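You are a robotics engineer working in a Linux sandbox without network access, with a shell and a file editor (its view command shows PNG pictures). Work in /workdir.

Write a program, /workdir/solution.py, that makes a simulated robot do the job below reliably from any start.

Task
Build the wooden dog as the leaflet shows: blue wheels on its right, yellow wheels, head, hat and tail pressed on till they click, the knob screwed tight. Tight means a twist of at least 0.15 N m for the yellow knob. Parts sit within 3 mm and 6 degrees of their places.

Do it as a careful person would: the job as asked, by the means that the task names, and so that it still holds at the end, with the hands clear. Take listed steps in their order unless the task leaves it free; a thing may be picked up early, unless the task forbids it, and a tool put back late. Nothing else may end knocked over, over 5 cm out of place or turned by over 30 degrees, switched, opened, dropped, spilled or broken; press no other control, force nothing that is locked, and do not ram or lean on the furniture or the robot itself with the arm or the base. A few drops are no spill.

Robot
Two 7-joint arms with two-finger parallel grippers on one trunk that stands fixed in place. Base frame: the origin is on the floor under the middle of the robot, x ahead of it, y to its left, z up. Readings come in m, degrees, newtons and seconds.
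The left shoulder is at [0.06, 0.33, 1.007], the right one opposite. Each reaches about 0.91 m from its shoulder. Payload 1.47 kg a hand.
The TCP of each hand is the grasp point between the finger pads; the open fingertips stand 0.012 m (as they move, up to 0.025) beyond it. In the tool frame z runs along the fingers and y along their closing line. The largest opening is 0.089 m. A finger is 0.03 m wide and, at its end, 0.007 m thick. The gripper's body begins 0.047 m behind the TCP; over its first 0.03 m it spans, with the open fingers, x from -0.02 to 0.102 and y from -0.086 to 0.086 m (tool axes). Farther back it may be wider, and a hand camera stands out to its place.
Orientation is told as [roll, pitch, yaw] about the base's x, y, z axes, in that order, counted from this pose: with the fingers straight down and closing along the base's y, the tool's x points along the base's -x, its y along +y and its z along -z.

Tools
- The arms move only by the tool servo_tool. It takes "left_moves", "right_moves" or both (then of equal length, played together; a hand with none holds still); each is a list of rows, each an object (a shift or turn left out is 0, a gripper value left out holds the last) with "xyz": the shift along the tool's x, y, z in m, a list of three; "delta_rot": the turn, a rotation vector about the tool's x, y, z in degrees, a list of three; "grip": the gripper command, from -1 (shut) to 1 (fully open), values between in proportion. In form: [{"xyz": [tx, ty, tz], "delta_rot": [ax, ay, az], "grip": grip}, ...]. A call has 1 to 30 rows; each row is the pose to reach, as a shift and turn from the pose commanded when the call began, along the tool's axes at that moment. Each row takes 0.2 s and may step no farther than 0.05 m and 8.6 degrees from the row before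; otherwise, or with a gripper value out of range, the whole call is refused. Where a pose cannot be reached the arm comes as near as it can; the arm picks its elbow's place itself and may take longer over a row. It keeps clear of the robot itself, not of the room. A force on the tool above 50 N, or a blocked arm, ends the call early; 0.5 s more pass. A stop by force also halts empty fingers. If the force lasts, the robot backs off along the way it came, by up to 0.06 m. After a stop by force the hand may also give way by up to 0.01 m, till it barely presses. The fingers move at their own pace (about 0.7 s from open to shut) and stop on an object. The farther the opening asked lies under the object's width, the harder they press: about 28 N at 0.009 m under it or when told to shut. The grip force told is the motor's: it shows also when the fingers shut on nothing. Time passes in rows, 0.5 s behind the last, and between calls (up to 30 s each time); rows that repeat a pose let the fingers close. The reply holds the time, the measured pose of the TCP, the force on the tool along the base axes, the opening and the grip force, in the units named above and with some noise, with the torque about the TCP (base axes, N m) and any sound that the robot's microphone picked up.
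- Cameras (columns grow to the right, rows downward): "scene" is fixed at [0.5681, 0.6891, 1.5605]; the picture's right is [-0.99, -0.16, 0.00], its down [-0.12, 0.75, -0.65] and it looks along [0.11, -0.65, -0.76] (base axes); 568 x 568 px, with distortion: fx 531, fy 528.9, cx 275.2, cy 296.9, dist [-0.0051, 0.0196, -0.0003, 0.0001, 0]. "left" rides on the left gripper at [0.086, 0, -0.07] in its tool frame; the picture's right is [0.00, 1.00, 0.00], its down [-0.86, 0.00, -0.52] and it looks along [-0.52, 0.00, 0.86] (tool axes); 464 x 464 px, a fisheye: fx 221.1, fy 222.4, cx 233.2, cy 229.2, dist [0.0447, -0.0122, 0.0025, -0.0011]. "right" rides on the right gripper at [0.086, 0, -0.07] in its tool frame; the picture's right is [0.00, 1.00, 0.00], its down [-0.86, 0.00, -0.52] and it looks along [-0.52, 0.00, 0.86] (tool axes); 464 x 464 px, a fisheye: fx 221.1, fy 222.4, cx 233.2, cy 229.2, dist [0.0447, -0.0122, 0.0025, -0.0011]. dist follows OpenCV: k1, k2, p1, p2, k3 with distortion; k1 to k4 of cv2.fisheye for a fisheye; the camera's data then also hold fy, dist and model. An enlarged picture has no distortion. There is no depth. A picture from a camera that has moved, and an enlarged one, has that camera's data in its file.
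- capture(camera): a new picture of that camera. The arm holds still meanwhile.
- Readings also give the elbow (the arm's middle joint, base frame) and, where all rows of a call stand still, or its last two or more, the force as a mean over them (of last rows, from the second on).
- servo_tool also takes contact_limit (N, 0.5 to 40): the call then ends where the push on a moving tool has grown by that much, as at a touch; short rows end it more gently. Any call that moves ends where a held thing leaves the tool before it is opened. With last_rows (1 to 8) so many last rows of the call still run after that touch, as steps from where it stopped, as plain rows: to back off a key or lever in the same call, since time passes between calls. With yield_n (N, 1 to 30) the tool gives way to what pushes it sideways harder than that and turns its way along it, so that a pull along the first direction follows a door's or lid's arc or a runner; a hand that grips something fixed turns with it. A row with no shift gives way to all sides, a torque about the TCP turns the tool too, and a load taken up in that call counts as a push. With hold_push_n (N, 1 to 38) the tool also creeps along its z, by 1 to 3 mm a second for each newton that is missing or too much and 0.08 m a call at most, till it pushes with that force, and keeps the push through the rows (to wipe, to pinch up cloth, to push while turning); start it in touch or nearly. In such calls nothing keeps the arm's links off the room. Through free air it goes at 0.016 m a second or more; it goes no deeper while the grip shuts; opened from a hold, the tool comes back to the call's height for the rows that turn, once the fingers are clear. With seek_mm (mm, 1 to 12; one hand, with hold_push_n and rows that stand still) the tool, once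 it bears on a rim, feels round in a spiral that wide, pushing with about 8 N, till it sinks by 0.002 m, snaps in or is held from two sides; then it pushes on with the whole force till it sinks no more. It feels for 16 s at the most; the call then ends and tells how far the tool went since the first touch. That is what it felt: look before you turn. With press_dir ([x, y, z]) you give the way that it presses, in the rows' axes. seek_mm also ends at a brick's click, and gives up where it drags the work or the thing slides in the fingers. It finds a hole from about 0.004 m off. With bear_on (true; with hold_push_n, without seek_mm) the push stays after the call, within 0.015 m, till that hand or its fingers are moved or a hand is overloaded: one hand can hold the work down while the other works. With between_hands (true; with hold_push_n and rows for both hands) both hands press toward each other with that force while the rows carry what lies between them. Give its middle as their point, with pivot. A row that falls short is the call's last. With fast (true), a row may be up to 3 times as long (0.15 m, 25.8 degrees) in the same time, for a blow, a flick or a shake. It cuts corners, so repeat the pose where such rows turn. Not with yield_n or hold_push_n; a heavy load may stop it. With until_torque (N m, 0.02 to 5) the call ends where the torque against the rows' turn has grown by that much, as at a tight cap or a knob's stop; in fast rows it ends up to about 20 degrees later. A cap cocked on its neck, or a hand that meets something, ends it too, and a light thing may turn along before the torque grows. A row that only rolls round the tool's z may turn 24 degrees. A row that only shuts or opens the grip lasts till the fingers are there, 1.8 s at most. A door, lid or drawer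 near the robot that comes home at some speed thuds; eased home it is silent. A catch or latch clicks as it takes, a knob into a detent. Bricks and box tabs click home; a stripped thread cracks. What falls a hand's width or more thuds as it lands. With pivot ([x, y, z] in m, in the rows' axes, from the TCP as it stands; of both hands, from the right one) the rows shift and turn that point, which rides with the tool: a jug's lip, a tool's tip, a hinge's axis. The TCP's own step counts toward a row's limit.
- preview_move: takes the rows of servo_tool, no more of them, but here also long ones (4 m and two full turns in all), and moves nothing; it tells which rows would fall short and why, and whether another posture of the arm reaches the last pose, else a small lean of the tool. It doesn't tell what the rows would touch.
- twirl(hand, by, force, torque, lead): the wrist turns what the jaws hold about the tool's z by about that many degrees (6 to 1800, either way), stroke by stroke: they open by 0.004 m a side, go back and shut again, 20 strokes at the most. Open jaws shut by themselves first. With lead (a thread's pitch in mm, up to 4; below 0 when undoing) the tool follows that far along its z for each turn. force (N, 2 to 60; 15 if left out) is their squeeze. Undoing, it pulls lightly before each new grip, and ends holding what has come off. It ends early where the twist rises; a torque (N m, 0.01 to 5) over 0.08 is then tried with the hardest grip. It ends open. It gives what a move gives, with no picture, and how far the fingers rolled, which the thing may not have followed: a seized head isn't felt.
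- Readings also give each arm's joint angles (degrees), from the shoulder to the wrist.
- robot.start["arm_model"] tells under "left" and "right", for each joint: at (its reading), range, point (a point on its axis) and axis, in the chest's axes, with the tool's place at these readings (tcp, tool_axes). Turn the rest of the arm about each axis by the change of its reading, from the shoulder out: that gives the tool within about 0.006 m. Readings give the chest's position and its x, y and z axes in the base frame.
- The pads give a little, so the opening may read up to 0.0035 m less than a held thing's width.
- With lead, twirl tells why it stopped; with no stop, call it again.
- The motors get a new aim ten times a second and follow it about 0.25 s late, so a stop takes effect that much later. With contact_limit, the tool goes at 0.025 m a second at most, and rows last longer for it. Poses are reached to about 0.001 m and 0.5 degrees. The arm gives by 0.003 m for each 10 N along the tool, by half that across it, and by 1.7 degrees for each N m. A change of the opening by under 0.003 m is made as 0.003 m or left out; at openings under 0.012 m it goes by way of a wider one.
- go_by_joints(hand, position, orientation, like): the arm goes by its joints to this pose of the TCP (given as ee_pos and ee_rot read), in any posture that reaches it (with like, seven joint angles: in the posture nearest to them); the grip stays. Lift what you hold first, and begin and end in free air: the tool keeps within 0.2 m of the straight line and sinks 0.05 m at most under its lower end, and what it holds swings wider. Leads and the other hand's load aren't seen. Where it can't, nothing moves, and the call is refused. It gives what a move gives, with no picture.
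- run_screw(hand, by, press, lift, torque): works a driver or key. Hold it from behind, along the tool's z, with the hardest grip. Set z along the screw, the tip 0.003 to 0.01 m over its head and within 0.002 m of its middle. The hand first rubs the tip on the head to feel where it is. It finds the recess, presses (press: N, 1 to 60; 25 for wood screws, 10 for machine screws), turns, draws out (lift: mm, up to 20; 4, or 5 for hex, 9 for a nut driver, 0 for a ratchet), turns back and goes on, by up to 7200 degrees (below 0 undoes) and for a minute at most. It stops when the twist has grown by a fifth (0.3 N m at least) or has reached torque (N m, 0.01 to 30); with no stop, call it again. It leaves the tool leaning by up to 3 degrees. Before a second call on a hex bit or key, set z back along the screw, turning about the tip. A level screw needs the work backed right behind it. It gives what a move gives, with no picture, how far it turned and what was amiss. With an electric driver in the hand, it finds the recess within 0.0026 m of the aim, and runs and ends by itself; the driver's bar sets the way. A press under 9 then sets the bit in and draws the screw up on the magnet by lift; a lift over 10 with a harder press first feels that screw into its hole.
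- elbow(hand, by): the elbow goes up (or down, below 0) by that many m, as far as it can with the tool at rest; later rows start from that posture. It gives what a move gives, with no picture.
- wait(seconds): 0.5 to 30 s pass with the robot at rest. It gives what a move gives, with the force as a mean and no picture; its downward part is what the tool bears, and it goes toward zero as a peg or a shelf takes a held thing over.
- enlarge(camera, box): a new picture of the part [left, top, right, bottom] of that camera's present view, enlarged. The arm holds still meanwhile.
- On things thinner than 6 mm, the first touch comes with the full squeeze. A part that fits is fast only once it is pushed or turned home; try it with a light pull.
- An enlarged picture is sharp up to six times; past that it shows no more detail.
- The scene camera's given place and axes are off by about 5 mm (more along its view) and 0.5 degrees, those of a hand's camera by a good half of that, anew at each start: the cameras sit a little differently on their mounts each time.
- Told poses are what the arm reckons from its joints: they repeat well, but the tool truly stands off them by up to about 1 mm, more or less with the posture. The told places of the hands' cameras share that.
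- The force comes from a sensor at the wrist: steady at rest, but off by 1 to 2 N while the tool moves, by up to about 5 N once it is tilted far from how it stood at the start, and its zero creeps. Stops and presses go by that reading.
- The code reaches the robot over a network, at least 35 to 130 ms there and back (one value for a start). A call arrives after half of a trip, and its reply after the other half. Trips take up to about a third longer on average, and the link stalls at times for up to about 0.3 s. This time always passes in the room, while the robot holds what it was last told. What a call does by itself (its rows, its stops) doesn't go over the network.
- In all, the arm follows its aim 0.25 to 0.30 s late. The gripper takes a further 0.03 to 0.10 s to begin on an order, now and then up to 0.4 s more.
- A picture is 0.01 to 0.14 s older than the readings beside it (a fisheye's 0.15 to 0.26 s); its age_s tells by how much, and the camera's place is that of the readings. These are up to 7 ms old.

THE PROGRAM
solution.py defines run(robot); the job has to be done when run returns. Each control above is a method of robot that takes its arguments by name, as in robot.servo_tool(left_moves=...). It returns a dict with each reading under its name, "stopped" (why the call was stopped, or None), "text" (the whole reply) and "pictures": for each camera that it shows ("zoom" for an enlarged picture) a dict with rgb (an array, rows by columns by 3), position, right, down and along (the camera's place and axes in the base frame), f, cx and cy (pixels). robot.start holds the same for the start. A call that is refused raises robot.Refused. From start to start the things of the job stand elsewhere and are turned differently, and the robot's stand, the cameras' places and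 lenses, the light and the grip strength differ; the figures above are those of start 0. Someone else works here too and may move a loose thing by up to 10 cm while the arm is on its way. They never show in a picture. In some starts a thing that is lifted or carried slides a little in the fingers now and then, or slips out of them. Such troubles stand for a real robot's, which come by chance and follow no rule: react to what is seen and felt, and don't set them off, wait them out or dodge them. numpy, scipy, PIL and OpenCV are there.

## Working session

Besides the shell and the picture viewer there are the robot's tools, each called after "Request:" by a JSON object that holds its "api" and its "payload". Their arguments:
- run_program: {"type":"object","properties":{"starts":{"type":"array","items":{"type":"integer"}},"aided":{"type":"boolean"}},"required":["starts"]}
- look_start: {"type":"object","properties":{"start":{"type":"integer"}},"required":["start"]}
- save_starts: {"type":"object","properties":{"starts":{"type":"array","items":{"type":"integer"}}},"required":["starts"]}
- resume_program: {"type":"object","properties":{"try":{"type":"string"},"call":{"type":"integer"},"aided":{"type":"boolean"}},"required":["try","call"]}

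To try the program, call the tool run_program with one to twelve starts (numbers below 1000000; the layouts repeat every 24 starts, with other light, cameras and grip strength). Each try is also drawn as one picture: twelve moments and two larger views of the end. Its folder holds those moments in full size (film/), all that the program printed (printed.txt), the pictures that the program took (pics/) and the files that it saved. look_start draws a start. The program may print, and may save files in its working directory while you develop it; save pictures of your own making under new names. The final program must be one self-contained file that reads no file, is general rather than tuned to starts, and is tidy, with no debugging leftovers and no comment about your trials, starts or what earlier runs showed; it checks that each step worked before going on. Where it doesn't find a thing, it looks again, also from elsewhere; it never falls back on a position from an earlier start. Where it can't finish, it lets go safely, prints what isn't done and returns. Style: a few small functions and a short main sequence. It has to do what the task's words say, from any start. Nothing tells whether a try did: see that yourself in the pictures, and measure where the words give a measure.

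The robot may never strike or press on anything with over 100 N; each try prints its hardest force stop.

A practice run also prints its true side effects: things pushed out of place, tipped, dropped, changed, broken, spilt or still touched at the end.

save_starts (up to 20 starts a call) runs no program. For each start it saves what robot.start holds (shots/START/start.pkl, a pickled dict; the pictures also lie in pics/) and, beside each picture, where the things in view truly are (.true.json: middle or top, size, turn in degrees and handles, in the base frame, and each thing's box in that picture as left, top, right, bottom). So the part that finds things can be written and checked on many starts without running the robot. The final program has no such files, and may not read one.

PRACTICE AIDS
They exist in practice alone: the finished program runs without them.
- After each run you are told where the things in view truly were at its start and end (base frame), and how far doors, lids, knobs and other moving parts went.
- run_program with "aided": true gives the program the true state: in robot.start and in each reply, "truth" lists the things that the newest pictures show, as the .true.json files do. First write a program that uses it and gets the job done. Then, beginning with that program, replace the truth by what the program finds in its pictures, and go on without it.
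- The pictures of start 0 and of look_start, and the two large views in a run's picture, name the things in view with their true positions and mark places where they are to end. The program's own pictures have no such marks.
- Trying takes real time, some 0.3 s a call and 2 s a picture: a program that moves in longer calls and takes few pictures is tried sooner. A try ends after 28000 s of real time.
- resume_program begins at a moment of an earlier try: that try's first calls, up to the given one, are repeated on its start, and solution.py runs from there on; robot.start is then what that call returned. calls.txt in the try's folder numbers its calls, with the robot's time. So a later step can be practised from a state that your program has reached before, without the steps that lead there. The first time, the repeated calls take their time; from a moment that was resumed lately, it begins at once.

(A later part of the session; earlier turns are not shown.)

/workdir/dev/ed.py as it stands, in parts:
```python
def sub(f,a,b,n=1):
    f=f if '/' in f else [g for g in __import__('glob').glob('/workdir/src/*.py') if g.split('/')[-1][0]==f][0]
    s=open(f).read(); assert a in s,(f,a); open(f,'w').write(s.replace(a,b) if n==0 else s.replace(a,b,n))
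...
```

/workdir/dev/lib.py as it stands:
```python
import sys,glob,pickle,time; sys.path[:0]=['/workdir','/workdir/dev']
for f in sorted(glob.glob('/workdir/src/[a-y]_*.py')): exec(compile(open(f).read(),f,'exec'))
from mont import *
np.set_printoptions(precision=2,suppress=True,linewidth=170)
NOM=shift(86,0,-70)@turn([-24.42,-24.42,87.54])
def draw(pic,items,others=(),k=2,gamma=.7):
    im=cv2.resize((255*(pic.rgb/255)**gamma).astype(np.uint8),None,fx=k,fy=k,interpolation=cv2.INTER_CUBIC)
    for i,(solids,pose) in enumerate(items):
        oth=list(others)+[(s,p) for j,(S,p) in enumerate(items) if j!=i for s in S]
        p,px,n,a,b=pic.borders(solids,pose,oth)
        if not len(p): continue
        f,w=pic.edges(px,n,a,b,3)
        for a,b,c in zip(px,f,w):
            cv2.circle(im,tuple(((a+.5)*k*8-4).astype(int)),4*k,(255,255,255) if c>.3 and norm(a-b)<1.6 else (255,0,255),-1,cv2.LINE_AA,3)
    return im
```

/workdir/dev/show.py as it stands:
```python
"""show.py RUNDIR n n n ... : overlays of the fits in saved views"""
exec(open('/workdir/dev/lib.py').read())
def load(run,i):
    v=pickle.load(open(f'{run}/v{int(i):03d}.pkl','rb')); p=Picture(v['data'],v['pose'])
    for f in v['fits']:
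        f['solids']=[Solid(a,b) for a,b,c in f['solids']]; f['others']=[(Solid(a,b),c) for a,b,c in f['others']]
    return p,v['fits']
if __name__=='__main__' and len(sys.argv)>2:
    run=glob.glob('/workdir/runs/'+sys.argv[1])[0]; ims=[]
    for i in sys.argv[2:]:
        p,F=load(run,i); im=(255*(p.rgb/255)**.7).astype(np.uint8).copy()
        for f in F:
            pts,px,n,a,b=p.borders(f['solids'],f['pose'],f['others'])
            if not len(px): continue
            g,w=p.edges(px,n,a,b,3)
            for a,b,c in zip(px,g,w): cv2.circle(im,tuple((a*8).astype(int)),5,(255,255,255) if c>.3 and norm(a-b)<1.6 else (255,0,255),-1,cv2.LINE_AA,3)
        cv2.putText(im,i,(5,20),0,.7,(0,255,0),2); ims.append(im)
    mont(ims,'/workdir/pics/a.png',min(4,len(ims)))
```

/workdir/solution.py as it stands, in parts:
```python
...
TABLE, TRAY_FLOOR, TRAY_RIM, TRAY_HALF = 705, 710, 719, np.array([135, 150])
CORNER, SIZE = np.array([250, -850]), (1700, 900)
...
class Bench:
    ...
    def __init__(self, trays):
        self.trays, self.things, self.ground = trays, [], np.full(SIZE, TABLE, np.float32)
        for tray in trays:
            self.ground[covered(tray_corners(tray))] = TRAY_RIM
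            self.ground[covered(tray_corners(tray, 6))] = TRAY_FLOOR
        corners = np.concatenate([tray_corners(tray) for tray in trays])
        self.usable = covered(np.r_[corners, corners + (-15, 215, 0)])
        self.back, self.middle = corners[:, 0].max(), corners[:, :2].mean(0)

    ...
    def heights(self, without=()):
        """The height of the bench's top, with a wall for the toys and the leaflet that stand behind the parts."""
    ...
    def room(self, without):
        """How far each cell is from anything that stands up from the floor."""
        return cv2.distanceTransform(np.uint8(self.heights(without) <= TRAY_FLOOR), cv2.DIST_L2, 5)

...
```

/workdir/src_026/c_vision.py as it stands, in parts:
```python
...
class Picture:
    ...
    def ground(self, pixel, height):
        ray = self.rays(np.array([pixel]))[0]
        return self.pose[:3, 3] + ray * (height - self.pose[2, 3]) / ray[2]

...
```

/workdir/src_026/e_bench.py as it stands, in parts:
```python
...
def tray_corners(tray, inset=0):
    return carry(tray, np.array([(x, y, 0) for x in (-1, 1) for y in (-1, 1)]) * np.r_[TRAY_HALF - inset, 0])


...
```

View /workdir/pics/a.png

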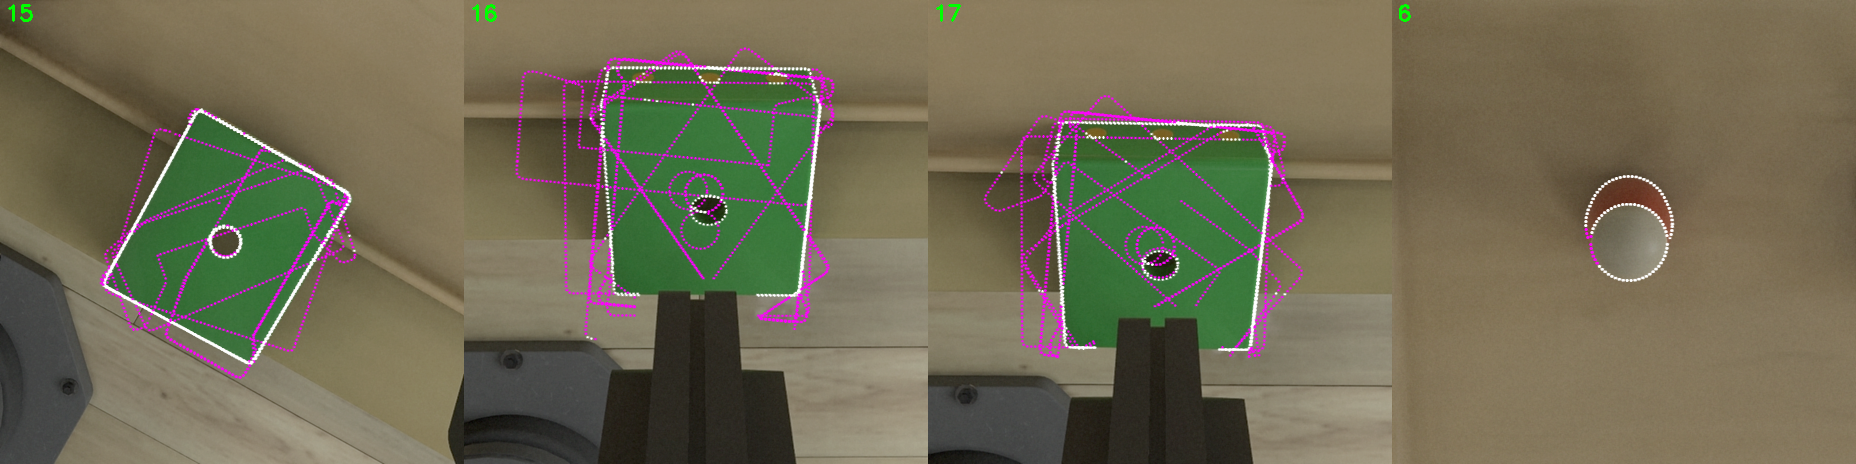

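```bash
cd /workdir && cat > /tmp/e.py <<'E'
exec(open('/workdir/dev/show.py').read().split("if __name__")[0])
st=pickle.load(open('/workdir/runs/026_start6/s01.pkl','rb'))
for t in st['trays']: print(tray_corners(np.array(t))[:,:2])
p,F=load('/workdir/runs/026_start6',16)
for px in [(20,236),(440,240)]: print('edge',p.ground(np.array(px,float),705))
for px in [(20,105),(440,110)]: print('rim',p.ground(np.array(px,float),719))
p,F=load('/workdir/runs/026_start6',15)
for px in [(20,225),(400,440)]: print('edge',p.ground(np.array(px,float),705))
for px in [(20,55),(440,290)]: print('rim',p.ground(np.array(px,float),719))
E
python /tmp/e.py; cat dev/ed.py; python - <<'E'
import json
for n in (0,1,2,3,4,5,6,7):
    T=json.load(open(f'/workdir/shots/{n}/pics/000_scene.true.json'))['things']
    print(n,[(t['name'],t.get('centre'),t.get('yaw'),t.get('size')) for t in T if 'tray' in t['name'] or 'table' in t['name'] or 'bench' in t['name']])
E
```

```text
[[ 506. -340.]
 [ 506.  -40.]
 [ 776. -340.]
 [ 776.  -40.]]
[[506.64 191.67]
 [501.4  491.62]
 [776.6  196.38]
 [771.36 496.33]]
edge [ 461.09 -166.69  705.  ]
edge [ 459.62 -277.28  705.  ]
rim [ 494.96 -171.86  719.  ]
rim [ 493.39 -272.67  719.  ]
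edge [ 457.7  -165.63  705.  ]
edge [ 457.5  -309.07  705.  ]
rim [ 505.47 -145.44  719.  ]
rim [ 507.68 -287.62  719.  ]
def sub(f,a,b,n=1):
    f=f if '/' in f else [g for g in __import__('glob').glob('/workdir/src/*.py') if g.split('/')[-1][0]==f][0]
    s=open(f).read(); assert a in s,(f,a); open(f,'w').write(s.replace(a,b) if n==0 else s.replace(a,b,n))
def between(f,a,b,new):
    f=f if '/' in f else [g for g in __import__('glob').glob('/workdir/src/*.py') if g.split('/')[-1][0]==f][0]
    s=open(f).read(); i=s.index(a); j=s.index(b,i+1) if b else len(s); open(f,'w').write(s[:i]+new+s[j:])
0 [('tray of dog parts', [0.644, -0.279, 0.712], -89.0, [0.3, 0.27, 0.014])]
1 [('tray of wheels', [0.645, 0.19, 0.712], -90.0, [0.3, 0.27, 0.014])]
2 [('tray of dog parts', [0.64, -0.19, 0.712], -90.0, [0.3, 0.27, 0.014])]
3 [('tray of dog parts', [0.59, -0.34, 0.712], -90.0, [0.3, 0.27, 0.014])]
4 [('tray of wheels', [0.706, 0.386, 0.712], -91.0, [0.3, 0.27, 0.014]), ('tray of dog parts', [0.69, -0.19, 0.712], -90.0, [0.3, 0.27, 0.014])]
5 []
6 [('tray of dog parts', [0.64, -0.19, 0.712], -90.0, [0.3, 0.27, 0.014]), ('tray of wheels', [0.639, 0.344, 0.712], -89.0, [0.3, 0.27, 0.014])]
7 [('tray of dog parts', [0.69, -0.24, 0.712], -90.0, [0.3, 0.27, 0.014])]
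```

```bash
cd /workdir && python - <<'E'
exec(open('dev/ed.py').read())
sub('e','''        self.back, self.middle = corners[:, 0].max(), corners[:, :2].mean(0)''','''        self.front, self.back, self.middle = corners[:, 0].min(), corners[:, 0].max(), corners[:, :2].mean(0)''')
sub('e','''        """How far each cell is from anything that stands up from the floor."""
        return cv2.distanceTransform(np.uint8(self.heights(without) <= TRAY_FLOOR), cv2.DIST_L2, 5)''','''        """How far each cell is from anything that stands up from the floor, and from the strip along the table's edge."""
        free = (self.heights(without) <= TRAY_FLOOR) & (np.arange(SIZE[1]) + CORNER[0] > self.front)
        return cv2.distanceTransform(np.uint8(free), cv2.DIST_L2, 5)''')
E
python dev/mk.py trace x23 && python -c "import ast;ast.parse(open('/workdir/solution.py').read())"
```

```text
(no output)
```

Request:
{"api": "run_program", "payload": {"starts": [48,49,50,51,52,53,54,55,56,57,58,59]}}

```text
start 48: the program ran to its end; ended at 818 s after 447 calls; force stops 0; side effects: none; picture: runs/027_start48/film.png
truly, at the start (base frame, m): wooden dog body middle [0.699, -0.006, 0.751], turned -6.0 degrees; blue wheel with axle middle [0.673, 0.153, 0.747], turned 115.0 degrees; blue wheel with axle middle [0.716, 0.307, 0.747], turned 121.0 degrees; gold dog collar middle [0.641, 0.399, 0.715], turned 51.0 degrees; pair of dog ears middle [0.685, -0.219, 0.727], turned 54.0 degrees; green saddle middle [0.567, -0.111, 0.718], turned 179.0 degrees; little drum middle [0.615, -0.467, 0.718], turned -91.0 degrees; yellow wheel middle [0.545, 0.204, 0.717], turned 44.0 degrees; yellow wheel middle [0.588, 0.312, 0.717], turned 16.0 degrees; wooden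 dog head middle [0.588, -0.248, 0.733], turned 17.0 degrees; yellow knob middle [0.69, -0.373, 0.721], turned 164.0 degrees; wooden dog tail middle [0.707, 0.404, 0.719], turned -6.0 degrees; little blue hat middle [0.726, -0.329, 0.723], turned 92.0 degrees; tray of dog parts middle [0.644, -0.279, 0.712], turned -89.0 degrees; tray of wheels middle [0.645, 0.276, 0.712], turned -96.0 degrees; middle birch drawer middle [0.631, -0.378, 0.591], slid to 0.0 (shut 0.0, open 0.304)
truly, at the end (base frame, m): wooden dog body middle [0.61, 0.489, 0.751], turned 11.0 degrees; blue wheel with axle middle [0.56, 0.554, 0.742], turned 75.0 degrees; blue wheel with axle middle [0.68, 0.557, 0.742], turned 135.0 degrees; gold dog collar middle [0.641, 0.386, 0.715], turned 60.0 degrees; pair of dog ears middle [0.685, -0.219, 0.727], turned 54.0 degrees; green saddle middle [0.567, -0.111, 0.718], turned 179.0 degrees; little drum middle [0.615, -0.467, 0.718], turned -91.0 degrees; yellow wheel middle [0.545, 0.204, 0.717], turned 44.0 degrees; yellow wheel middle [0.588, 0.312, 0.717], turned 16.0 degrees; wooden dog head middle [0.588, -0.248, 0.733], turned 17.0 degrees; yellow knob middle [0.69, -0.373, 0.721], turned 164.0 degrees; wooden dog tail middle [0.709, 0.405, 0.719], turned 64.0 degrees; little blue hat middle [0.726, -0.329, 0.723], turned 92.0 degrees; tray of dog parts middle [0.644, -0.279, 0.712], turned -89.0 degrees; tray of wheels middle [0.644, 0.275, 0.712], turned -96.0 degrees; glockenspiel mallet middle [0.762, -0.57, 0.713], turned -90.0 degrees
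truly, parts that move: middle birch drawer slides from 0 (shut) to 304 (open) mm: 0 at the start, 0 to 0 on the way, 0 at the end; left birch drawer slides from 0 (shut) to 304 (open) mm: 0 at the start, 0 to 0 on the way, 0 at the end; top grey drawer slides from 0 (shut) to 296 (open) mm: 0 at the start, 0 to 0 on the way, 0 at the end
Mishap: made to slip
Mishap: the body has shifted in the fingers
Mishap: the left hand met something on its way down
Mishap: the blue wheel met something on its way down
Mishap: the body did not roll over
Not done: mounting the blue wheels, putting the yellow wheel on, putting the yellow wheel on, standing the dog up, putting the saddle on, putting the drum on, putting the knob on, screwing the knob tight, putting the collar on, putting the head on, putting the ears on, putting the hat on, putting the tail on

start 49: the program ran to its end; ended at 1373 s after 635 calls; force stops 0; side effects: none; picture: runs/027_start49/film.png
truly, at the start (base frame, m): wooden dog body middle [0.65, -0.069, 0.751], turned -54.0 degrees; blue wheel with axle middle [0.617, 0.096, 0.747], turned -96.0 degrees; blue wheel with axle middle [0.705, 0.19, 0.747], turned -90.0 degrees; gold dog collar middle [0.487, 0.125, 0.71], turned 107.0 degrees; pair of dog ears middle [0.523, -0.061, 0.723], turned -77.0 degrees; green saddle middle [0.585, -0.458, 0.72], turned 110.0 degrees; little drum middle [0.562, -0.586, 0.718], turned -137.0 degrees; yellow wheel middle [0.549, 0.122, 0.717], turned -177.0 degrees; yellow wheel middle [0.549, 0.215, 0.717], turned 91.0 degrees; wooden dog head middle [0.552, -0.333, 0.733], turned -111.0 degrees; yellow knob middle [0.658, -0.49, 0.721], turned -121.0 degrees; wooden dog tail middle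 [0.708, 0.324, 0.719], turned -178.0 degrees; little blue hat middle [0.717, -0.426, 0.723], turned -117.0 degrees; tray of wheels middle [0.645, 0.19, 0.712], turned -90.0 degrees; tray of dog parts middle [0.632, -0.373, 0.712], turned -91.0 degrees
truly, at the end (base frame, m): wooden dog body middle [0.63, -0.088, 0.762], turned 90.0 degrees; blue wheel with axle middle [0.628, -0.028, 0.729], turned -90.0 degrees; blue wheel with axle middle [0.627, -0.148, 0.729], turned -91.0 degrees; gold dog collar middle [0.63, -0.154, 0.771], turned 136.0 degrees; pair of dog ears middle [0.523, -0.061, 0.723], turned -77.0 degrees; green saddle middle [0.63, -0.08, 0.761], turned -91.0 degrees; little drum middle [0.63, -0.08, 0.784], turned -49.0 degrees; yellow wheel middle [0.663, -0.028, 0.729], turned -90.0 degrees; yellow wheel middle [0.662, -0.149, 0.729], turned 89.0 degrees; wooden dog head middle [0.552, -0.333, 0.733], turned -112.0 degrees; yellow knob middle [0.63, -0.08, 0.809], turned -16.0 degrees; wooden dog tail middle [0.708, 0.325, 0.719], turned 131.0 degrees; little blue hat middle [0.717, -0.426, 0.723], turned -117.0 degrees; tray of dog parts middle [0.632, -0.373, 0.712], turned -91.0 degrees; tray of wheels middle [0.645, 0.19, 0.712], turned -90.0 degrees; middle birch drawer middle [0.631, -0.478, 0.591], slid to 0.0 (shut 0.0, open 0.304)
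truly, parts that move: top grey drawer slides from 0 (shut) to 296 (open) mm: 0 at the start, 0 to 0 on the way, 0 at the end; middle birch drawer slides from 0 (shut) to 304 (open) mm: 0 at the start, 0 to 0 on the way, 0 at the end; left birch drawer slides from 0 (shut) to 304 (open) mm: 0 at the start, 0 to 0 on the way, 0 at the end
Mishap: the grip on the drum missed
Mishap: the right hand met something on its way down
Mishap: the right hand met something on its way down
Mishap: the right hand met something on its way down
Mishap: the right hand met something on its way down
Mishap: the right hand met something on its way down
Not done: putting the head on, putting the ears on, putting the hat on, putting the tail on

start 50: the program ran to its end; ended at 2117 s after 1030 calls; force stops 0; side effects: none; picture: runs/027_start50/film.png
truly, at the start (base frame, m): wooden dog body middle [0.663, 0.139, 0.751], turned 1.0 degrees; blue wheel with axle middle [0.707, 0.296, 0.747], turned 101.0 degrees; blue wheel with axle middle [0.631, 0.508, 0.747], turned -102.0 degrees; gold dog collar middle [0.505, 0.198, 0.71], turned -154.0 degrees; pair of dog ears middle [0.638, -0.076, 0.727], turned 89.0 degrees; green saddle middle [0.568, -0.231, 0.72], turned 85.0 degrees; little drum middle [0.553, -0.313, 0.723], turned -22.0 degrees; yellow wheel middle [0.575, 0.302, 0.717], turned -90.0 degrees; yellow wheel middle [0.545, 0.373, 0.717], turned -163.0 degrees; wooden dog head middle [0.696, -0.004, 0.728], turned 173.0 degrees; yellow knob middle [0.72, -0.286, 0.721], turned -56.0 degrees; wooden dog tail middle [0.676, 0.447, 0.719], turned 41.0 degrees; little blue hat middle [0.693, -0.164, 0.723], turned 93.0 degrees; tray of dog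 parts middle [0.64, -0.19, 0.712], turned -90.0 degrees; tray of wheels middle [0.635, 0.393, 0.712], turned -90.0 degrees
truly, at the end (base frame, m): wooden dog body middle [0.621, 0.105, 0.762], turned 60.0 degrees; blue wheel with axle middle [0.589, 0.053, 0.729], turned -120.0 degrees; blue wheel with axle middle [0.65, 0.157, 0.729], turned 60.0 degrees; gold dog collar middle [0.589, 0.047, 0.771], turned -124.0 degrees; pair of dog ears middle [0.588, 0.047, 0.806], turned 59.0 degrees; green saddle middle [0.624, 0.111, 0.761], turned 60.0 degrees; little drum middle [0.625, 0.112, 0.784], turned 101.0 degrees; yellow wheel middle [0.68, 0.14, 0.729], turned 60.0 degrees; yellow wheel middle [0.619, 0.036, 0.729], turned 59.0 degrees; wooden dog head middle [0.583, 0.039, 0.805], turned 60.0 degrees; yellow knob middle [0.625, 0.112, 0.809], turned -19.0 degrees; wooden dog tail middle [0.658, 0.169, 0.791], turned 67.0 degrees; little blue hat middle [0.588, 0.047, 0.836], turned 108.0 degrees; tray of wheels middle [0.635, 0.393, 0.712], turned -90.0 degrees; glockenspiel mallet middle [0.762, -0.47, 0.713], turned -90.0 degrees; tray of dog parts middle [0.64, -0.19, 0.712], turned -90.0 degrees
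truly, parts that move: left birch drawer slides from 0 (shut) to 304 (open) mm: 0 at the start, 0 to 0 on the way, 0 at the end; middle birch drawer slides from 0 (shut) to 304 (open) mm: 0 at the start, 0 to 0 on the way, 0 at the end; top grey drawer slides from 0 (shut) to 296 (open) mm: 0 at the start, 0 to 0 on the way, 0 at the end
Mishap: the left hand met something on its way down
Mishap: made to slip
Mishap: the left hand met something on its way down
Mishap: the blue wheel is not where it should be
Mishap: made to doubt

start 51: the program ran to its end; ended at 2103 s after 1032 calls; force stops 0; side effects: none; picture: runs/027_start51/film.png
truly, at the start (base frame, m): wooden dog body middle [0.668, -0.007, 0.751], turned -140.0 degrees; blue wheel with axle middle [0.631, 0.128, 0.747], turned -54.0 degrees; blue wheel with axle middle [0.481, 0.456, 0.742], turned -164.0 degrees; gold dog collar middle [0.463, 0.02, 0.71], turned -140.0 degrees; pair of dog ears middle [0.523, -0.106, 0.723], turned -96.0 degrees; green saddle middle [0.442, -0.329, 0.718], turned -96.0 degrees; little drum middle [0.59, -0.434, 0.723], turned -114.0 degrees; yellow wheel middle [0.535, 0.15, 0.717], turned -90.0 degrees; yellow wheel middle [0.513, 0.258, 0.717], turned -102.0 degrees; wooden dog head middle [0.527, -0.256, 0.738], turned -70.0 degrees; yellow knob middle [0.65, -0.415, 0.721], turned -90.0 degrees; wooden dog tail middle [0.655, 0.325, 0.734], turned -90.0 degrees; little blue hat middle [0.648, -0.325, 0.723], turned 127.0 degrees; tray of dog parts middle [0.59, -0.34, 0.712], turned -90.0 degrees
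truly, at the end (base frame, m): wooden dog body middle [0.62, -0.047, 0.762], turned 102.0 degrees; blue wheel with axle middle [0.631, -0.106, 0.729], turned -78.0 degrees; blue wheel with axle middle [0.604, 0.011, 0.729], turned 103.0 degrees; gold dog collar middle [0.634, -0.111, 0.771], turned -176.0 degrees; pair of dog ears middle [0.634, -0.112, 0.806], turned -79.0 degrees; green saddle middle [0.619, -0.039, 0.761], turned -78.0 degrees; little drum middle [0.619, -0.039, 0.784], turned -74.0 degrees; yellow wheel middle [0.638, 0.019, 0.729], turned -77.0 degrees; yellow wheel middle [0.665, -0.099, 0.729], turned -77.0 degrees; wooden dog head middle [0.636, -0.121, 0.805], turned 101.0 degrees; yellow knob middle [0.619, -0.039, 0.809], turned -62.0 degrees; wooden dog tail middle [0.655, 0.325, 0.734], turned -90.0 degrees; little blue hat middle [0.639, -0.109, 0.842], turned 141.0 degrees; tray of dog parts middle [0.59, -0.34, 0.712], turned -90.0 degrees; tray of wheels middle [0.595, 0.24, 0.712], turned -90.0 degrees; green hexagon block middle [0.808, -0.449, 0.724], turned -39.0 degrees
truly, parts that move: top grey drawer slides from 0 (shut) to 296 (open) mm: 0 at the start, 0 to 0 on the way, 0 at the end; left birch drawer slides from 0 (shut) to 304 (open) mm: 0 at the start, 0 to 0 on the way, 0 at the end; middle birch drawer slides from 0 (shut) to 304 (open) mm: 0 at the start, 0 to 0 on the way, 0 at the end
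Mishap: the grip on the yellow wheel missed
Mishap: made to slip
Mishap: the left arm was stopped: stopped in row 4 (left hand): the held thing left the tool; the commanded pose is now the measured one
Mishap: the head is not where it was
Mishap: made to doubt
Mishap: the hat does not sit right
Mishap: the hat is not to be seen
Mishap: the hat is not to be seen
Mishap: the hat is not to be seen
Mishap: the hat is not to be seen
Not done: putting the hat on, putting the tail on

start 52: the program ran to its end; ended at 1805 s after 857 calls; force stops 0; side effects: none; picture: runs/027_start52/film.png
truly, at the start (base frame, m): wooden dog body middle [0.715, 0.091, 0.751], turned -19.0 degrees; blue wheel with axle middle [0.732, 0.271, 0.747], turned 23.0 degrees; blue wheel with axle middle [0.766, 0.384, 0.747], turned -91.0 degrees; gold dog collar middle [0.718, 0.498, 0.715], turned 66.0 degrees; pair of dog ears middle [0.707, -0.139, 0.727], turned 107.0 degrees; green saddle middle [0.598, -0.207, 0.72], turned -153.0 degrees; little drum middle [0.662, -0.314, 0.723], turned -49.0 degrees; yellow wheel middle [0.624, 0.313, 0.717], turned -141.0 degrees; yellow wheel middle [0.612, 0.485, 0.717], turned -11.0 degrees; wooden dog head middle [0.588, -0.107, 0.733], turned -108.0 degrees; yellow knob middle [0.771, -0.309, 0.721], turned 134.0 degrees; wooden dog tail middle [0.625, 0.569, 0.714], turned 53.0 degrees; little blue hat middle [0.776, -0.149, 0.723], turned 75.0 degrees; tray of dog parts middle [0.69, -0.19, 0.712], turned -90.0 degrees
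truly, at the end (base frame, m): wooden dog body middle [0.651, 0.095, 0.762], turned -79.0 degrees; blue wheel with axle middle [0.641, 0.154, 0.729], turned -78.0 degrees; blue wheel with axle middle [0.666, 0.036, 0.729], turned 101.0 degrees; gold dog collar middle [0.638, 0.16, 0.771], turned -44.0 degrees; pair of dog ears middle [0.638, 0.16, 0.806], turned 102.0 degrees; green saddle middle [0.653, 0.086, 0.761], turned -79.0 degrees; little drum middle [0.653, 0.087, 0.784], turned 67.0 degrees; yellow wheel middle [0.606, 0.147, 0.729], turned -78.0 degrees; yellow wheel middle [0.632, 0.029, 0.729], turned 102.0 degrees; wooden dog head middle [0.636, 0.169, 0.805], turned -79.0 degrees; yellow knob middle [0.652, 0.087, 0.809], turned -156.0 degrees; wooden dog tail middle [0.625, 0.569, 0.714], turned 53.0 degrees; little blue hat middle [0.711, 0.007, 0.717], turned 20.0 degrees; tray of wheels middle [0.706, 0.386, 0.712], turned -91.0 degrees; glockenspiel mallet middle [0.812, -0.47, 0.713], turned -90.0 degrees; tray of dog parts middle [0.69, -0.19, 0.712], turned -90.0 degrees
truly, parts that move: left birch drawer slides from 0 (shut) to 304 (open) mm: 0 at the start, 0 to 0 on the way, 0 at the end; middle birch drawer slides from 0 (shut) to 304 (open) mm: 0 at the start, 0 to 0 on the way, 0 at the end; top grey drawer slides from 0 (shut) to 296 (open) mm: 0 at the start, 0 to 0 on the way, 0 at the end; middle grey drawer slides from 0 (shut) to 296 (open) mm: 0 at the start, 0 to 0 on the way, 0 at the end
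Mishap: the place is out of reach
Mishap: made to slip
Mishap: the left arm was stopped: stopped in row 5 (left hand): the held thing left the tool; the commanded pose is now the measured one
Mishap: the place is out of reach
Mishap: made to doubt
Mishap: the place is out of reach
Mishap: the place is out of reach
Mishap: the place is out of reach
Not done: putting the hat on, putting the tail on

start 53: the program ran to its end; ended at 735 s after 386 calls; force stops 0; side effects: none; picture: runs/027_start53/film.png
truly, at the start (base frame, m): wooden dog body middle [0.765, 0.097, 0.751], turned -32.0 degrees; blue wheel with axle middle [0.606, 0.072, 0.742], turned -10.0 degrees; blue wheel with axle middle [0.698, 0.281, 0.747], turned 37.0 degrees; gold dog collar middle [0.537, 0.45, 0.71], turned -48.0 degrees; pair of dog ears middle [0.577, -0.073, 0.725], turned 1.0 degrees; green saddle middle [0.721, -0.384, 0.718], turned 150.0 degrees; little drum middle [0.636, -0.275, 0.723], turned 139.0 degrees; yellow wheel middle [0.588, 0.234, 0.717], turned 144.0 degrees; yellow wheel middle [0.599, 0.366, 0.717], turned -10.0 degrees; wooden dog head middle [0.656, -0.158, 0.733], turned -57.0 degrees; yellow knob middle [0.768, -0.311, 0.721], turned 95.0 degrees; wooden dog tail middle [0.742, 0.461, 0.719], turned -108.0 degrees; little blue hat middle [0.773, -0.266, 0.723], turned 89.0 degrees; tray of dog parts middle [0.69, -0.24, 0.712], turned -90.0 degrees; tray of wheels middle [0.695, 0.34, 0.712], turned -90.0 degrees; middle birch drawer middle [0.681, -0.328, 0.591], slid to 0.0 (shut 0.0, open 0.304)
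truly, at the end (base frame, m): wooden dog body middle [0.734, 0.013, 0.729], turned -17.0 degrees; blue wheel with axle middle [0.642, 0.661, 0.742], turned 49.0 degrees; blue wheel with axle middle [0.643, 0.54, 0.742], turned 53.0 degrees; gold dog collar middle [0.537, 0.45, 0.71], turned -48.0 degrees; pair of dog ears middle [0.577, -0.073, 0.725], turned 1.0 degrees; green saddle middle [0.721, -0.384, 0.718], turned 150.0 degrees; little drum middle [0.636, -0.275, 0.723], turned 139.0 degrees; yellow wheel middle [0.588, 0.234, 0.717], turned 144.0 degrees; yellow wheel middle [0.599, 0.366, 0.717], turned -10.0 degrees; wooden dog head middle [0.656, -0.158, 0.733], turned -57.0 degrees; yellow knob middle [0.768, -0.311, 0.721], turned 95.0 degrees; wooden dog tail middle [0.742, 0.461, 0.719], turned -108.0 degrees; little blue hat middle [0.773, -0.266, 0.723], turned 89.0 degrees; tray of wheels middle [0.695, 0.34, 0.712], turned -90.0 degrees; tray of dog parts middle [0.69, -0.24, 0.712], turned -90.0 degrees; glockenspiel mallet middle [0.812, -0.52, 0.713], turned -90.0 degrees
truly, parts that move: middle birch drawer slides from 0 (shut) to 304 (open) mm: 0 at the start, 0 to 0 on the way, 0 at the end; left birch drawer slides from 0 (shut) to 304 (open) mm: 0 at the start, 0 to 0 on the way, 0 at the end; top grey drawer slides from 0 (shut) to 296 (open) mm: 0 at the start, 0 to 0 on the way, 0 at the end
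Mishap: made to slip
Mishap: the left hand met something on its way down
Mishap: the left hand met something on its way down
Mishap: the left hand met something on its way down
Mishap: the left hand met something on its way down
Not done: mounting the blue wheels, putting the yellow wheel on, putting the yellow wheel on, standing the dog up, putting the saddle on, putting the drum on, putting the knob on, screwing the knob tight, putting the collar on, putting the head on, putting the ears on, putting the hat on, putting the tail on

start 54: the program ran to its end; ended at 2473 s after 1309 calls; force stops 0; side effects: none; picture: runs/027_start54/film.png
truly, at the start (base frame, m): wooden dog body middle [0.634, 0.095, 0.751], turned -160.0 degrees; blue wheel with axle middle [0.73, 0.237, 0.747], turned 13.0 degrees; blue wheel with axle middle [0.699, 0.344, 0.747], turned -89.0 degrees; gold dog collar middle [0.616, 0.613, 0.71], turned -55.0 degrees; pair of dog ears middle [0.517, -0.123, 0.725], turned 67.0 degrees; green saddle middle [0.49, -0.224, 0.718], turned -89.0 degrees; little drum middle [0.685, -0.407, 0.718], turned -84.0 degrees; yellow wheel middle [0.537, 0.268, 0.717], turned 176.0 degrees; yellow wheel middle [0.544, 0.328, 0.717], turned 47.0 degrees; wooden dog head middle [0.617, -0.088, 0.733], turned 78.0 degrees; yellow knob middle [0.722, -0.251, 0.721], turned -47.0 degrees; wooden dog tail middle [0.698, 0.429, 0.734], turned -89.0 degrees; little blue hat middle [0.7, -0.19, 0.723], turned -90.0 degrees; tray of dog parts middle [0.64, -0.19, 0.712], turned -90.0 degrees; tray of wheels middle [0.639, 0.344, 0.712], turned -89.0 degrees
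truly, at the end (base frame, m): wooden dog body middle [0.569, 0.079, 0.762], turned 89.0 degrees; blue wheel with axle middle [0.567, 0.139, 0.729], turned 90.0 degrees; blue wheel with axle middle [0.564, 0.019, 0.729], turned -90.0 degrees; gold dog collar middle [0.568, 0.013, 0.771], turned 3.0 degrees; pair of dog ears middle [0.568, 0.013, 0.806], turned 89.0 degrees; green saddle middle [0.568, 0.087, 0.761], turned 89.0 degrees; little drum middle [0.569, 0.086, 0.784], turned -38.0 degrees; yellow wheel middle [0.602, 0.138, 0.729], turned 88.0 degrees; yellow wheel middle [0.599, 0.019, 0.729], turned -92.0 degrees; wooden dog head middle [0.568, 0.003, 0.805], turned 88.0 degrees; yellow knob middle [0.569, 0.086, 0.808], turned -30.0 degrees; wooden dog tail middle [0.57, 0.152, 0.79], turned 0.0 degrees; little blue hat middle [0.568, 0.012, 0.836], turned -90.0 degrees; tray of wheels middle [0.639, 0.344, 0.712], turned -89.0 degrees; glockenspiel mallet middle [0.762, -0.47, 0.713], turned -90.0 degrees; tray of dog parts middle [0.64, -0.19, 0.712], turned -90.0 degrees
truly, parts that move: left birch drawer slides from 0 (shut) to 304 (open) mm: 0 at the start, 0 to 0 on the way, 0 at the end; top grey drawer slides from 0 (shut) to 296 (open) mm: 0 at the start, 0 to 0 on the way, 0 at the end; middle birch drawer slides from 0 (shut) to 304 (open) mm: 0 at the start, 0 to 0 on the way, 0 at the end; middle grey drawer slides from 0 (shut) to 296 (open) mm: 0 at the start, 0 to 0 on the way, 0 at the end
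Mishap: made to doubt
Mishap: the collar cannot be brought to its place
Mishap: the collar cannot be brought to its place
Mishap: the collar cannot be brought to its place

start 55: the program ran to its end; ended at 1646 s after 776 calls; force stops 0; side effects: none; picture: runs/027_start55/film.png
truly, at the start (base frame, m): wooden dog body middle [0.758, 0.014, 0.751], turned 142.0 degrees; blue wheel with axle middle [0.663, 0.135, 0.742], turned 96.0 degrees; blue wheel with axle middle [0.539, 0.282, 0.742], turned -122.0 degrees; gold dog collar middle [0.665, 0.442, 0.715], turned -107.0 degrees; pair of dog ears middle [0.727, -0.128, 0.727], turned 40.0 degrees; green saddle middle [0.609, 0.005, 0.715], turned -26.0 degrees; little drum middle [0.667, -0.337, 0.723], turned -42.0 degrees; yellow wheel middle [0.639, 0.272, 0.717], turned -92.0 degrees; yellow wheel middle [0.619, 0.375, 0.717], turned 15.0 degrees; wooden dog head middle [0.644, -0.184, 0.733], turned -78.0 degrees; yellow knob middle [0.663, -0.44, 0.716], turned -170.0 degrees; wooden dog tail middle [0.735, 0.475, 0.719], turned 159.0 degrees; little blue hat middle [0.75, -0.24, 0.723], turned -90.0 degrees; tray of dog parts middle [0.69, -0.24, 0.712], turned -90.0 degrees
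truly, at the end (base frame, m): wooden dog body middle [0.692, 0.337, 0.767], turned 45.0 degrees; blue wheel with axle middle [0.647, 0.297, 0.734], turned -135.0 degrees; blue wheel with axle middle [0.732, 0.382, 0.734], turned 44.0 degrees; gold dog collar middle [0.645, 0.29, 0.776], turned -121.0 degrees; pair of dog ears middle [0.727, -0.128, 0.727], turned 40.0 degrees; green saddle middle [0.698, 0.343, 0.766], turned 45.0 degrees; little drum middle [0.698, 0.342, 0.789], turned 78.0 degrees; yellow wheel middle [0.756, 0.357, 0.734], turned 44.0 degrees; yellow wheel middle [0.672, 0.273, 0.734], turned -135.0 degrees; wooden dog head middle [0.646, -0.183, 0.733], turned -83.0 degrees; yellow knob middle [0.698, 0.343, 0.814], turned 24.0 degrees; wooden dog tail middle [0.734, 0.473, 0.719], turned -137.0 degrees; little blue hat middle [0.75, -0.24, 0.723], turned -90.0 degrees; tray of wheels middle [0.703, 0.36, 0.712], turned -92.0 degrees; tray of dog parts middle [0.69, -0.24, 0.712], turned -90.0 degrees; glockenspiel mallet middle [0.812, -0.52, 0.713], turned -90.0 degrees
truly, parts that move: left birch drawer slides from 0 (shut) to 304 (open) mm: 0 at the start, 0 to 0 on the way, 0 at the end; top grey drawer slides from 0 (shut) to 296 (open) mm: 0 at the start, 0 to 0 on the way, 0 at the end; middle birch drawer slides from 0 (shut) to 304 (open) mm: 0 at the start, 0 to 0 on the way, 0 at the end; middle grey drawer slides from 0 (shut) to 296 (open) mm: 0 at the start, 0 to 0 on the way, 0 at the end
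Mishap: made to slip
Mishap: the right hand met something on its way down
Mishap: the right hand met something on its way down
Mishap: the right hand met something on its way down
Mishap: the right hand met something on its way down
Mishap: the right hand met something on its way down
Not done: putting the head on, putting the ears on, putting the hat on, putting the tail on

start 56: the program ran to its end; ended at 1744 s after 850 calls; force stops 0; side effects: none; picture: runs/027_start56/film.png
truly, at the start (base frame, m): wooden dog body middle [0.65, -0.016, 0.751], turned -57.0 degrees; blue wheel with axle middle [0.743, 0.112, 0.742], turned 103.0 degrees; blue wheel with axle middle [0.702, 0.202, 0.747], turned 1.0 degrees; gold dog collar middle [0.608, 0.361, 0.715], turned 20.0 degrees; pair of dog ears middle [0.659, -0.193, 0.727], turned 150.0 degrees; green saddle middle [0.57, -0.296, 0.72], turned 123.0 degrees; little drum middle [0.711, -0.323, 0.723], turned 25.0 degrees; yellow wheel middle [0.555, 0.219, 0.717], turned 59.0 degrees; yellow wheel middle [0.585, 0.29, 0.717], turned -90.0 degrees; wooden dog head middle [0.559, -0.173, 0.733], turned -136.0 degrees; yellow knob middle [0.671, -0.394, 0.721], turned 142.0 degrees; wooden dog tail middle [0.697, 0.483, 0.714], turned 142.0 degrees; little blue hat middle [0.7, -0.272, 0.723], turned -90.0 degrees; tray of wheels middle [0.645, 0.29, 0.712], turned -90.0 degrees; tray of dog parts middle [0.64, -0.271, 0.712], turned -90.0 degrees; left birch drawer middle [0.631, 0.044, 0.591], slid to 0.0 (shut 0.0, open 0.304)
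truly, at the end (base frame, m): wooden dog body middle [0.582, 0.007, 0.762], turned -89.0 degrees; blue wheel with axle middle [0.585, -0.053, 0.729], turned -89.0 degrees; blue wheel with axle middle [0.582, 0.067, 0.729], turned -89.0 degrees; gold dog collar middle [0.581, 0.073, 0.771], turned -70.0 degrees; pair of dog ears middle [0.582, 0.073, 0.806], turned -88.0 degrees; green saddle middle [0.582, -0.001, 0.761], turned -89.0 degrees; little drum middle [0.583, -0.001, 0.784], turned 100.0 degrees; yellow wheel middle [0.547, 0.066, 0.729], turned -89.0 degrees; yellow wheel middle [0.55, -0.054, 0.729], turned 91.0 degrees; wooden dog head middle [0.581, 0.083, 0.805], turned -89.0 degrees; yellow knob middle [0.583, -0.001, 0.809], turned 46.0 degrees; wooden dog tail middle [0.584, -0.067, 0.791], turned 71.0 degrees; little blue hat middle [0.581, 0.073, 0.836], turned -59.0 degrees; tray of wheels middle [0.645, 0.29, 0.712], turned -90.0 degrees; tray of dog parts middle [0.64, -0.271, 0.712], turned -90.0 degrees; glockenspiel mallet middle [0.762, -0.57, 0.713], turned -90.0 degrees
truly, parts that move: left birch drawer slides from 0 (shut) to 304 (open) mm: 0 at the start, 0 to 0 on the way, 0 at the end; top grey drawer slides from 0 (shut) to 296 (open) mm: 0 at the start, 0 to 0 on the way, 0 at the end; middle birch drawer slides from 0 (shut) to 304 (open) mm: 0 at the start, 0 to 0 on the way, 0 at the end
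Mishap: made to slip
Mishap: the grip on the knob missed
Mishap: made to doubt

start 57: the program ran to its end; ended at 2448 s after 1174 calls; force stops 0; side effects: none; picture: runs/027_start57/film.png
truly, at the start (base frame, m): wooden dog body middle [0.723, -0.127, 0.751], turned -79.0 degrees; blue wheel with axle middle [0.745, 0.014, 0.742], turned 131.0 degrees; blue wheel with axle middle [0.582, -0.064, 0.742], turned 23.0 degrees; gold dog collar middle [0.756, 0.392, 0.71], turned 146.0 degrees; pair of dog ears middle [0.767, -0.558, 0.725], turned 176.0 degrees; green saddle middle [0.609, -0.154, 0.715], turned 136.0 degrees; little drum middle [0.633, -0.608, 0.718], turned 85.0 degrees; yellow wheel middle [0.669, 0.113, 0.717], turned -82.0 degrees; yellow wheel middle [0.633, 0.223, 0.717], turned 41.0 degrees; wooden dog head middle [0.614, -0.307, 0.733], turned 148.0 degrees; yellow knob middle [0.661, -0.474, 0.721], turned -41.0 degrees; wooden dog tail middle [0.753, 0.276, 0.719], turned 15.0 degrees; little blue hat middle [0.772, -0.37, 0.723], turned 56.0 degrees
truly, at the end (base frame, m): wooden dog body middle [0.66, 0.202, 0.767], turned -91.0 degrees; blue wheel with axle middle [0.665, 0.262, 0.734], turned -92.0 degrees; blue wheel with axle middle [0.662, 0.142, 0.734], turned -91.0 degrees; gold dog collar middle [0.662, 0.268, 0.776], turned 176.0 degrees; pair of dog ears middle [0.661, 0.268, 0.811], turned 88.0 degrees; green saddle middle [0.66, 0.193, 0.766], turned 89.0 degrees; little drum middle [0.66, 0.194, 0.789], turned 160.0 degrees; yellow wheel middle [0.627, 0.142, 0.734], turned 89.0 degrees; yellow wheel middle [0.63, 0.263, 0.734], turned -91.0 degrees; wooden dog head middle [0.661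, 0.278, 0.81], turned -91.0 degrees; yellow knob middle [0.66, 0.194, 0.814], turned 3.0 degrees; wooden dog tail middle [0.754, 0.274, 0.719], turned -49.0 degrees; little blue hat middle [0.661, 0.268, 0.842], turned 102.0 degrees; tray of dog parts middle [0.69, -0.39, 0.712], turned -90.0 degrees; tray of wheels middle [0.715, 0.211, 0.712], turned -82.0 degrees; middle birch drawer middle [0.681, -0.478, 0.591], slid to 0.0 (shut 0.0, open 0.304)
truly, parts that move: top grey drawer slides from 0 (shut) to 296 (open) mm: 0 at the start, 0 to 0 on the way, 0 at the end; middle birch drawer slides from 0 (shut) to 304 (open) mm: 0 at the start, 0 to 0 on the way, 0 at the end; left birch drawer slides from 0 (shut) to 304 (open) mm: 0 at the start, 0 to 0 on the way, 0 at the end
Mishap: the collar cannot be brought to its place
Mishap: the collar cannot be brought to its place
Mishap: the right hand met something on its way down
Mishap: the right hand met something on its way down
Mishap: the right hand met something on its way down
Mishap: the right arm was stopped: stopped in row 20 (right hand): the held thing left the tool; the commanded pose is now the measured one
Mishap: the left hand found nothing to press on
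Mishap: the place is out of reach
Mishap: the hat is not to be seen
Mishap: the hat is not to be seen
Mishap: the hat is not to be seen
Not done: putting the hat on, putting the tail on

start 58: the program ran to its end; ended at 3331 s after 1613 calls; force stops 0; side effects: none; picture: runs/027_start58/film.png
truly, at the start (base frame, m): wooden dog body middle [0.634, 0.069, 0.751], turned -72.0 degrees; blue wheel with axle middle [0.739, 0.23, 0.747], turned 59.0 degrees; blue wheel with axle middle [0.717, 0.334, 0.747], turned -94.0 degrees; gold dog collar middle [0.476, 0.289, 0.71], turned -153.0 degrees; pair of dog ears middle [0.702, -0.078, 0.725], turned 4.0 degrees; green saddle middle [0.611, -0.486, 0.715], turned 75.0 degrees; little drum middle [0.623, -0.345, 0.723], turned -53.0 degrees; yellow wheel middle [0.556, 0.269, 0.717], turned 32.0 degrees; yellow wheel middle [0.571, 0.36, 0.717], turned 111.0 degrees; wooden dog head middle [0.61, -0.163, 0.733], turned 29.0 degrees; yellow knob middle [0.697, -0.431, 0.716], turned -169.0 degrees; wooden dog tail middle [0.691, 0.464, 0.719], turned 15.0 degrees; little blue hat middle [0.706, -0.268, 0.723], turned 173.0 degrees; tray of dog parts middle [0.64, -0.24, 0.712], turned -90.0 degrees; middle birch drawer middle [0.631, -0.328, 0.591], slid to 0.0 (shut 0.0, open 0.304)
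truly, at the end (base frame, m): wooden dog body middle [0.591, 0.042, 0.762], turned -89.0 degrees; blue wheel with axle middle [0.593, -0.018, 0.729], turned -90.0 degrees; blue wheel with axle middle [0.594, 0.102, 0.729], turned 91.0 degrees; gold dog collar middle [0.59, 0.108, 0.771], turned -88.0 degrees; pair of dog ears middle [0.59, 0.107, 0.806], turned 91.0 degrees; green saddle middle [0.591, 0.034, 0.761], turned -89.0 degrees; little drum middle [0.591, 0.034, 0.784], turned 62.0 degrees; yellow wheel middle [0.559, 0.102, 0.729], turned -90.0 degrees; yellow wheel middle [0.558, -0.018, 0.729], turned -90.0 degrees; wooden dog head middle [0.59, 0.118, 0.805], turned -89.0 degrees; yellow knob middle [0.591, 0.034, 0.809], turned -155.0 degrees; wooden dog tail middle [0.592, -0.032, 0.791], turned -159.0 degrees; little blue hat middle [0.59, 0.108, 0.836], turned -141.0 degrees; tray of wheels middle [0.657, 0.338, 0.712], turned -94.0 degrees; tray of dog parts middle [0.64, -0.24, 0.712], turned -90.0 degrees; glockenspiel mallet middle [0.762, -0.52, 0.713], turned -90.0 degrees
truly, parts that move: middle birch drawer slides from 0 (shut) to 304 (open) mm: 0 at the start, 0 to 0 on the way, 0 at the end; left birch drawer slides from 0 (shut) to 304 (open) mm: 0 at the start, 0 to 0 on the way, 0 at the end; top grey drawer slides from 0 (shut) to 296 (open) mm: 0 at the start, 0 to 0 on the way, 0 at the end
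Mishap: made to slip
Mishap: the grip on the yellow wheel missed
Mishap: the yellow wheel cannot be brought to its place
Mishap: the collar cannot be brought to its place
Mishap: the collar cannot be brought to its place
Mishap: the collar cannot be brought to its place
Mishap: made to doubt

start 59: the program ran to its end; ended at 1894 s after 911 calls; force stops 0; side effects: none; picture: runs/027_start59/film.png
truly, at the start (base frame, m): wooden dog body middle [0.688, 0.021, 0.751], turned -6.0 degrees; blue wheel with axle middle [0.583, 0.161, 0.742], turned -54.0 degrees; blue wheel with axle middle [0.697, 0.359, 0.747], turned -62.0 degrees; gold dog collar middle [0.69, 0.276, 0.715], turned 51.0 degrees; pair of dog ears middle [0.529, -0.291, 0.727], turned -7.0 degrees; green saddle middle [0.53, 0.036, 0.715], turned -122.0 degrees; little drum middle [0.553, -0.431, 0.718], turned -96.0 degrees; yellow wheel middle [0.607, 0.26, 0.717], turned 32.0 degrees; yellow wheel middle [0.581, 0.337, 0.717], turned -90.0 degrees; wooden dog head middle [0.603, -0.137, 0.733], turned -145.0 degrees; yellow knob middle [0.662, -0.347, 0.721], turned 176.0 degrees; wooden dog tail middle [0.665, 0.434, 0.719], turned -42.0 degrees; little blue hat middle [0.721, -0.29, 0.723], turned -45.0 degrees; tray of dog parts middle [0.64, -0.24, 0.712], turned -90.0 degrees; tray of wheels middle [0.641, 0.337, 0.712], turned -90.0 degrees; left birch drawer middle [0.631, 0.094, 0.591], slid to 0.0 (shut 0.0, open 0.304)
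truly, at the end (base frame, m): wooden dog body middle [0.652, 0.057, 0.762], turned -106.0 degrees; blue wheel with axle middle [0.636, -0.001, 0.729], turned 75.0 degrees; blue wheel with axle middle [0.671, 0.114, 0.729], turned 74.0 degrees; gold dog collar middle [0.671, 0.12, 0.771], turned 35.0 degrees; pair of dog ears middle [0.671, 0.121, 0.806], turned 74.0 degrees; green saddle middle [0.65, 0.05, 0.761], turned -106.0 degrees; little drum middle [0.649, 0.05, 0.784], turned 9.0 degrees; yellow wheel middle [0.603, 0.009, 0.729], turned -106.0 degrees; yellow wheel middle [0.638, 0.124, 0.729], turned 73.0 degrees; wooden dog head middle [0.673, 0.13, 0.805], turned -106.0 degrees; yellow knob middle [0.65, 0.049, 0.809], turned -122.0 degrees; wooden dog tail middle [0.631, -0.014, 0.791], turned -135.0 degrees; little blue hat middle [0.671, 0.12, 0.836], turned -1.0 degrees; tray of wheels middle [0.641, 0.337, 0.712], turned -90.0 degrees; tray of dog parts middle [0.64, -0.24, 0.712], turned -90.0 degrees; glockenspiel mallet middle [0.762, -0.52, 0.713], turned -90.0 degrees
truly, parts that move: left birch drawer slides from 0 (shut) to 304 (open) mm: 0 at the start, 0 to 0 on the way, 0 at the end; top grey drawer slides from 0 (shut) to 296 (open) mm: 0 at the start, 0 to 0 on the way, 0 at the end; middle birch drawer slides from 0 (shut) to 304 (open) mm: 0 at the start, 0 to 0 on the way, 0 at the end
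Mishap: made to slip
Mishap: the right arm was stopped: stopped in row 12 (right hand): the held thing left the tool; the commanded pose is now the measured one
Mishap: the right hand met something on its way down
Mishap: made to doubt
```

```bash
cd /workdir; cat dev/st.sh; grep -nE "INJECT|DRAG|MISHAP|STEP|PICK|SLIP|UNWOUND" runs/027_start49/log.txt | cut -c1-170 | tail -32
```

```text
#!/bin/bash
# st.sh RUN STEP : the log of one step, shortened
awk -v s=$2 '/^STEP/{f=($2==s)} f' /workdir/runs/$1/log.txt | sed -E "s/servo //; s/'contact_limit'/cl/; s/'hold_push_n'/hp/; s/it sank and bears again, or is held from two sides/SANK/; s/the (left|right) tool went since the first touch//; s/ T \[[^]]*\]//; s/^ +/ /" | cut -c1-${3:-170}
63:INJECT offset ('body', 608)
68:STEP 2 putting the yellow wheel on call 146
70:    PICK yellow wheel left lean 0 -> 0 w48 tcp [ 0.    0.   25.92] to [585.59 388.44 768.91] [0. 0. 1.]
74:INJECT offset ('yellow wheel', 259)
90:STEP 3 putting the yellow wheel on call 206
92:    PICK yellow wheel left lean 0 -> 1 w48 tcp [ 0.    0.   25.92] to [588.02 507.67 769.99] [0.   0.01 1.  ]
109:STEP 4 standing the dog up call 247
111:    PICK body left lean 40 -> 15 w8 tcp [-8.    3.56 90.3 ] to [608.81 448.28 717.84] [-0.    0.01  1.  ]
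127:    PICK body left lean 15 -> 15 w8 tcp [-8.92 -3.44 88.3 ] to [628. -88. 717.] [0. 0. 1.]
133:STEP 5 putting the saddle on call 292
135:    PICK saddle right lean 0 -> 0 w58 tcp [ 0.    0.   24.23] to [628.29 -80.26 751.3 ] [0.   0.01 1.  ]
146:STEP 6 putting the drum on call 326
148:    PICK drum right lean 0 -> 0 w40 tcp [ 0.    0.   27.89] to [628.61 -79.89 771.79] [ 0. -0.  1.]
150:MISHAP the grip on the drum missed
160:    PICK drum right lean 0 -> 0 w40 tcp [ 0.    0.   27.89] to [628.75 -79.47 771.75] [-0. -0.  1.]
170:STEP 7 putting the knob on call 384
172:    PICK knob right lean 0 -> 1 w28 tcp [ 0.    0.   28.29] to [628.36 -79.38 797.14] [-0.01 -0.    1.  ]
176:INJECT offset ('knob', 630)
183:STEP 8 screwing the knob tight call 417
208:STEP 9 putting the collar on call 482
210:    PICK collar right lean 0 -> 0 w38 tcp [ 0.    0.   26.08] to [ 628.95 -153.39  766.47] [-0. -0.  1.]
220:STEP 10 putting the head on call 515
222:    PICK head right lean 30 -> 60 w71 tcp [ 11.5  -12.29  24.1 ] to [ 588. -312.  710.] [0. 0. 1.]
224:MISHAP the right hand met something on its way down
231:    PICK head right lean 30 -> 60 w71 tcp [ 11.5  -12.29  24.1 ] to [ 588. -312.  710.] [0. 0. 1.]
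233:MISHAP the right hand met something on its way down
240:    PICK head right lean 45 -> 45 w71 tcp [ 11.5  -10.04  27.04] to [ 588. -312.  717.] [0. 0. 1.]
242:MISHAP the right hand met something on its way down
249:    PICK head right lean 30 -> 60 w71 tcp [ 11.5  -12.29  24.1 ] to [ 588. -312.  710.] [0. 0. 1.]
251:MISHAP the right hand met something on its way down
258:    PICK head right lean 45 -> 45 w71 tcp [ 11.5  -10.04  27.04] to [ 588. -312.  717.] [0. 0. 1.]
260:MISHAP the right hand met something on its way down
```

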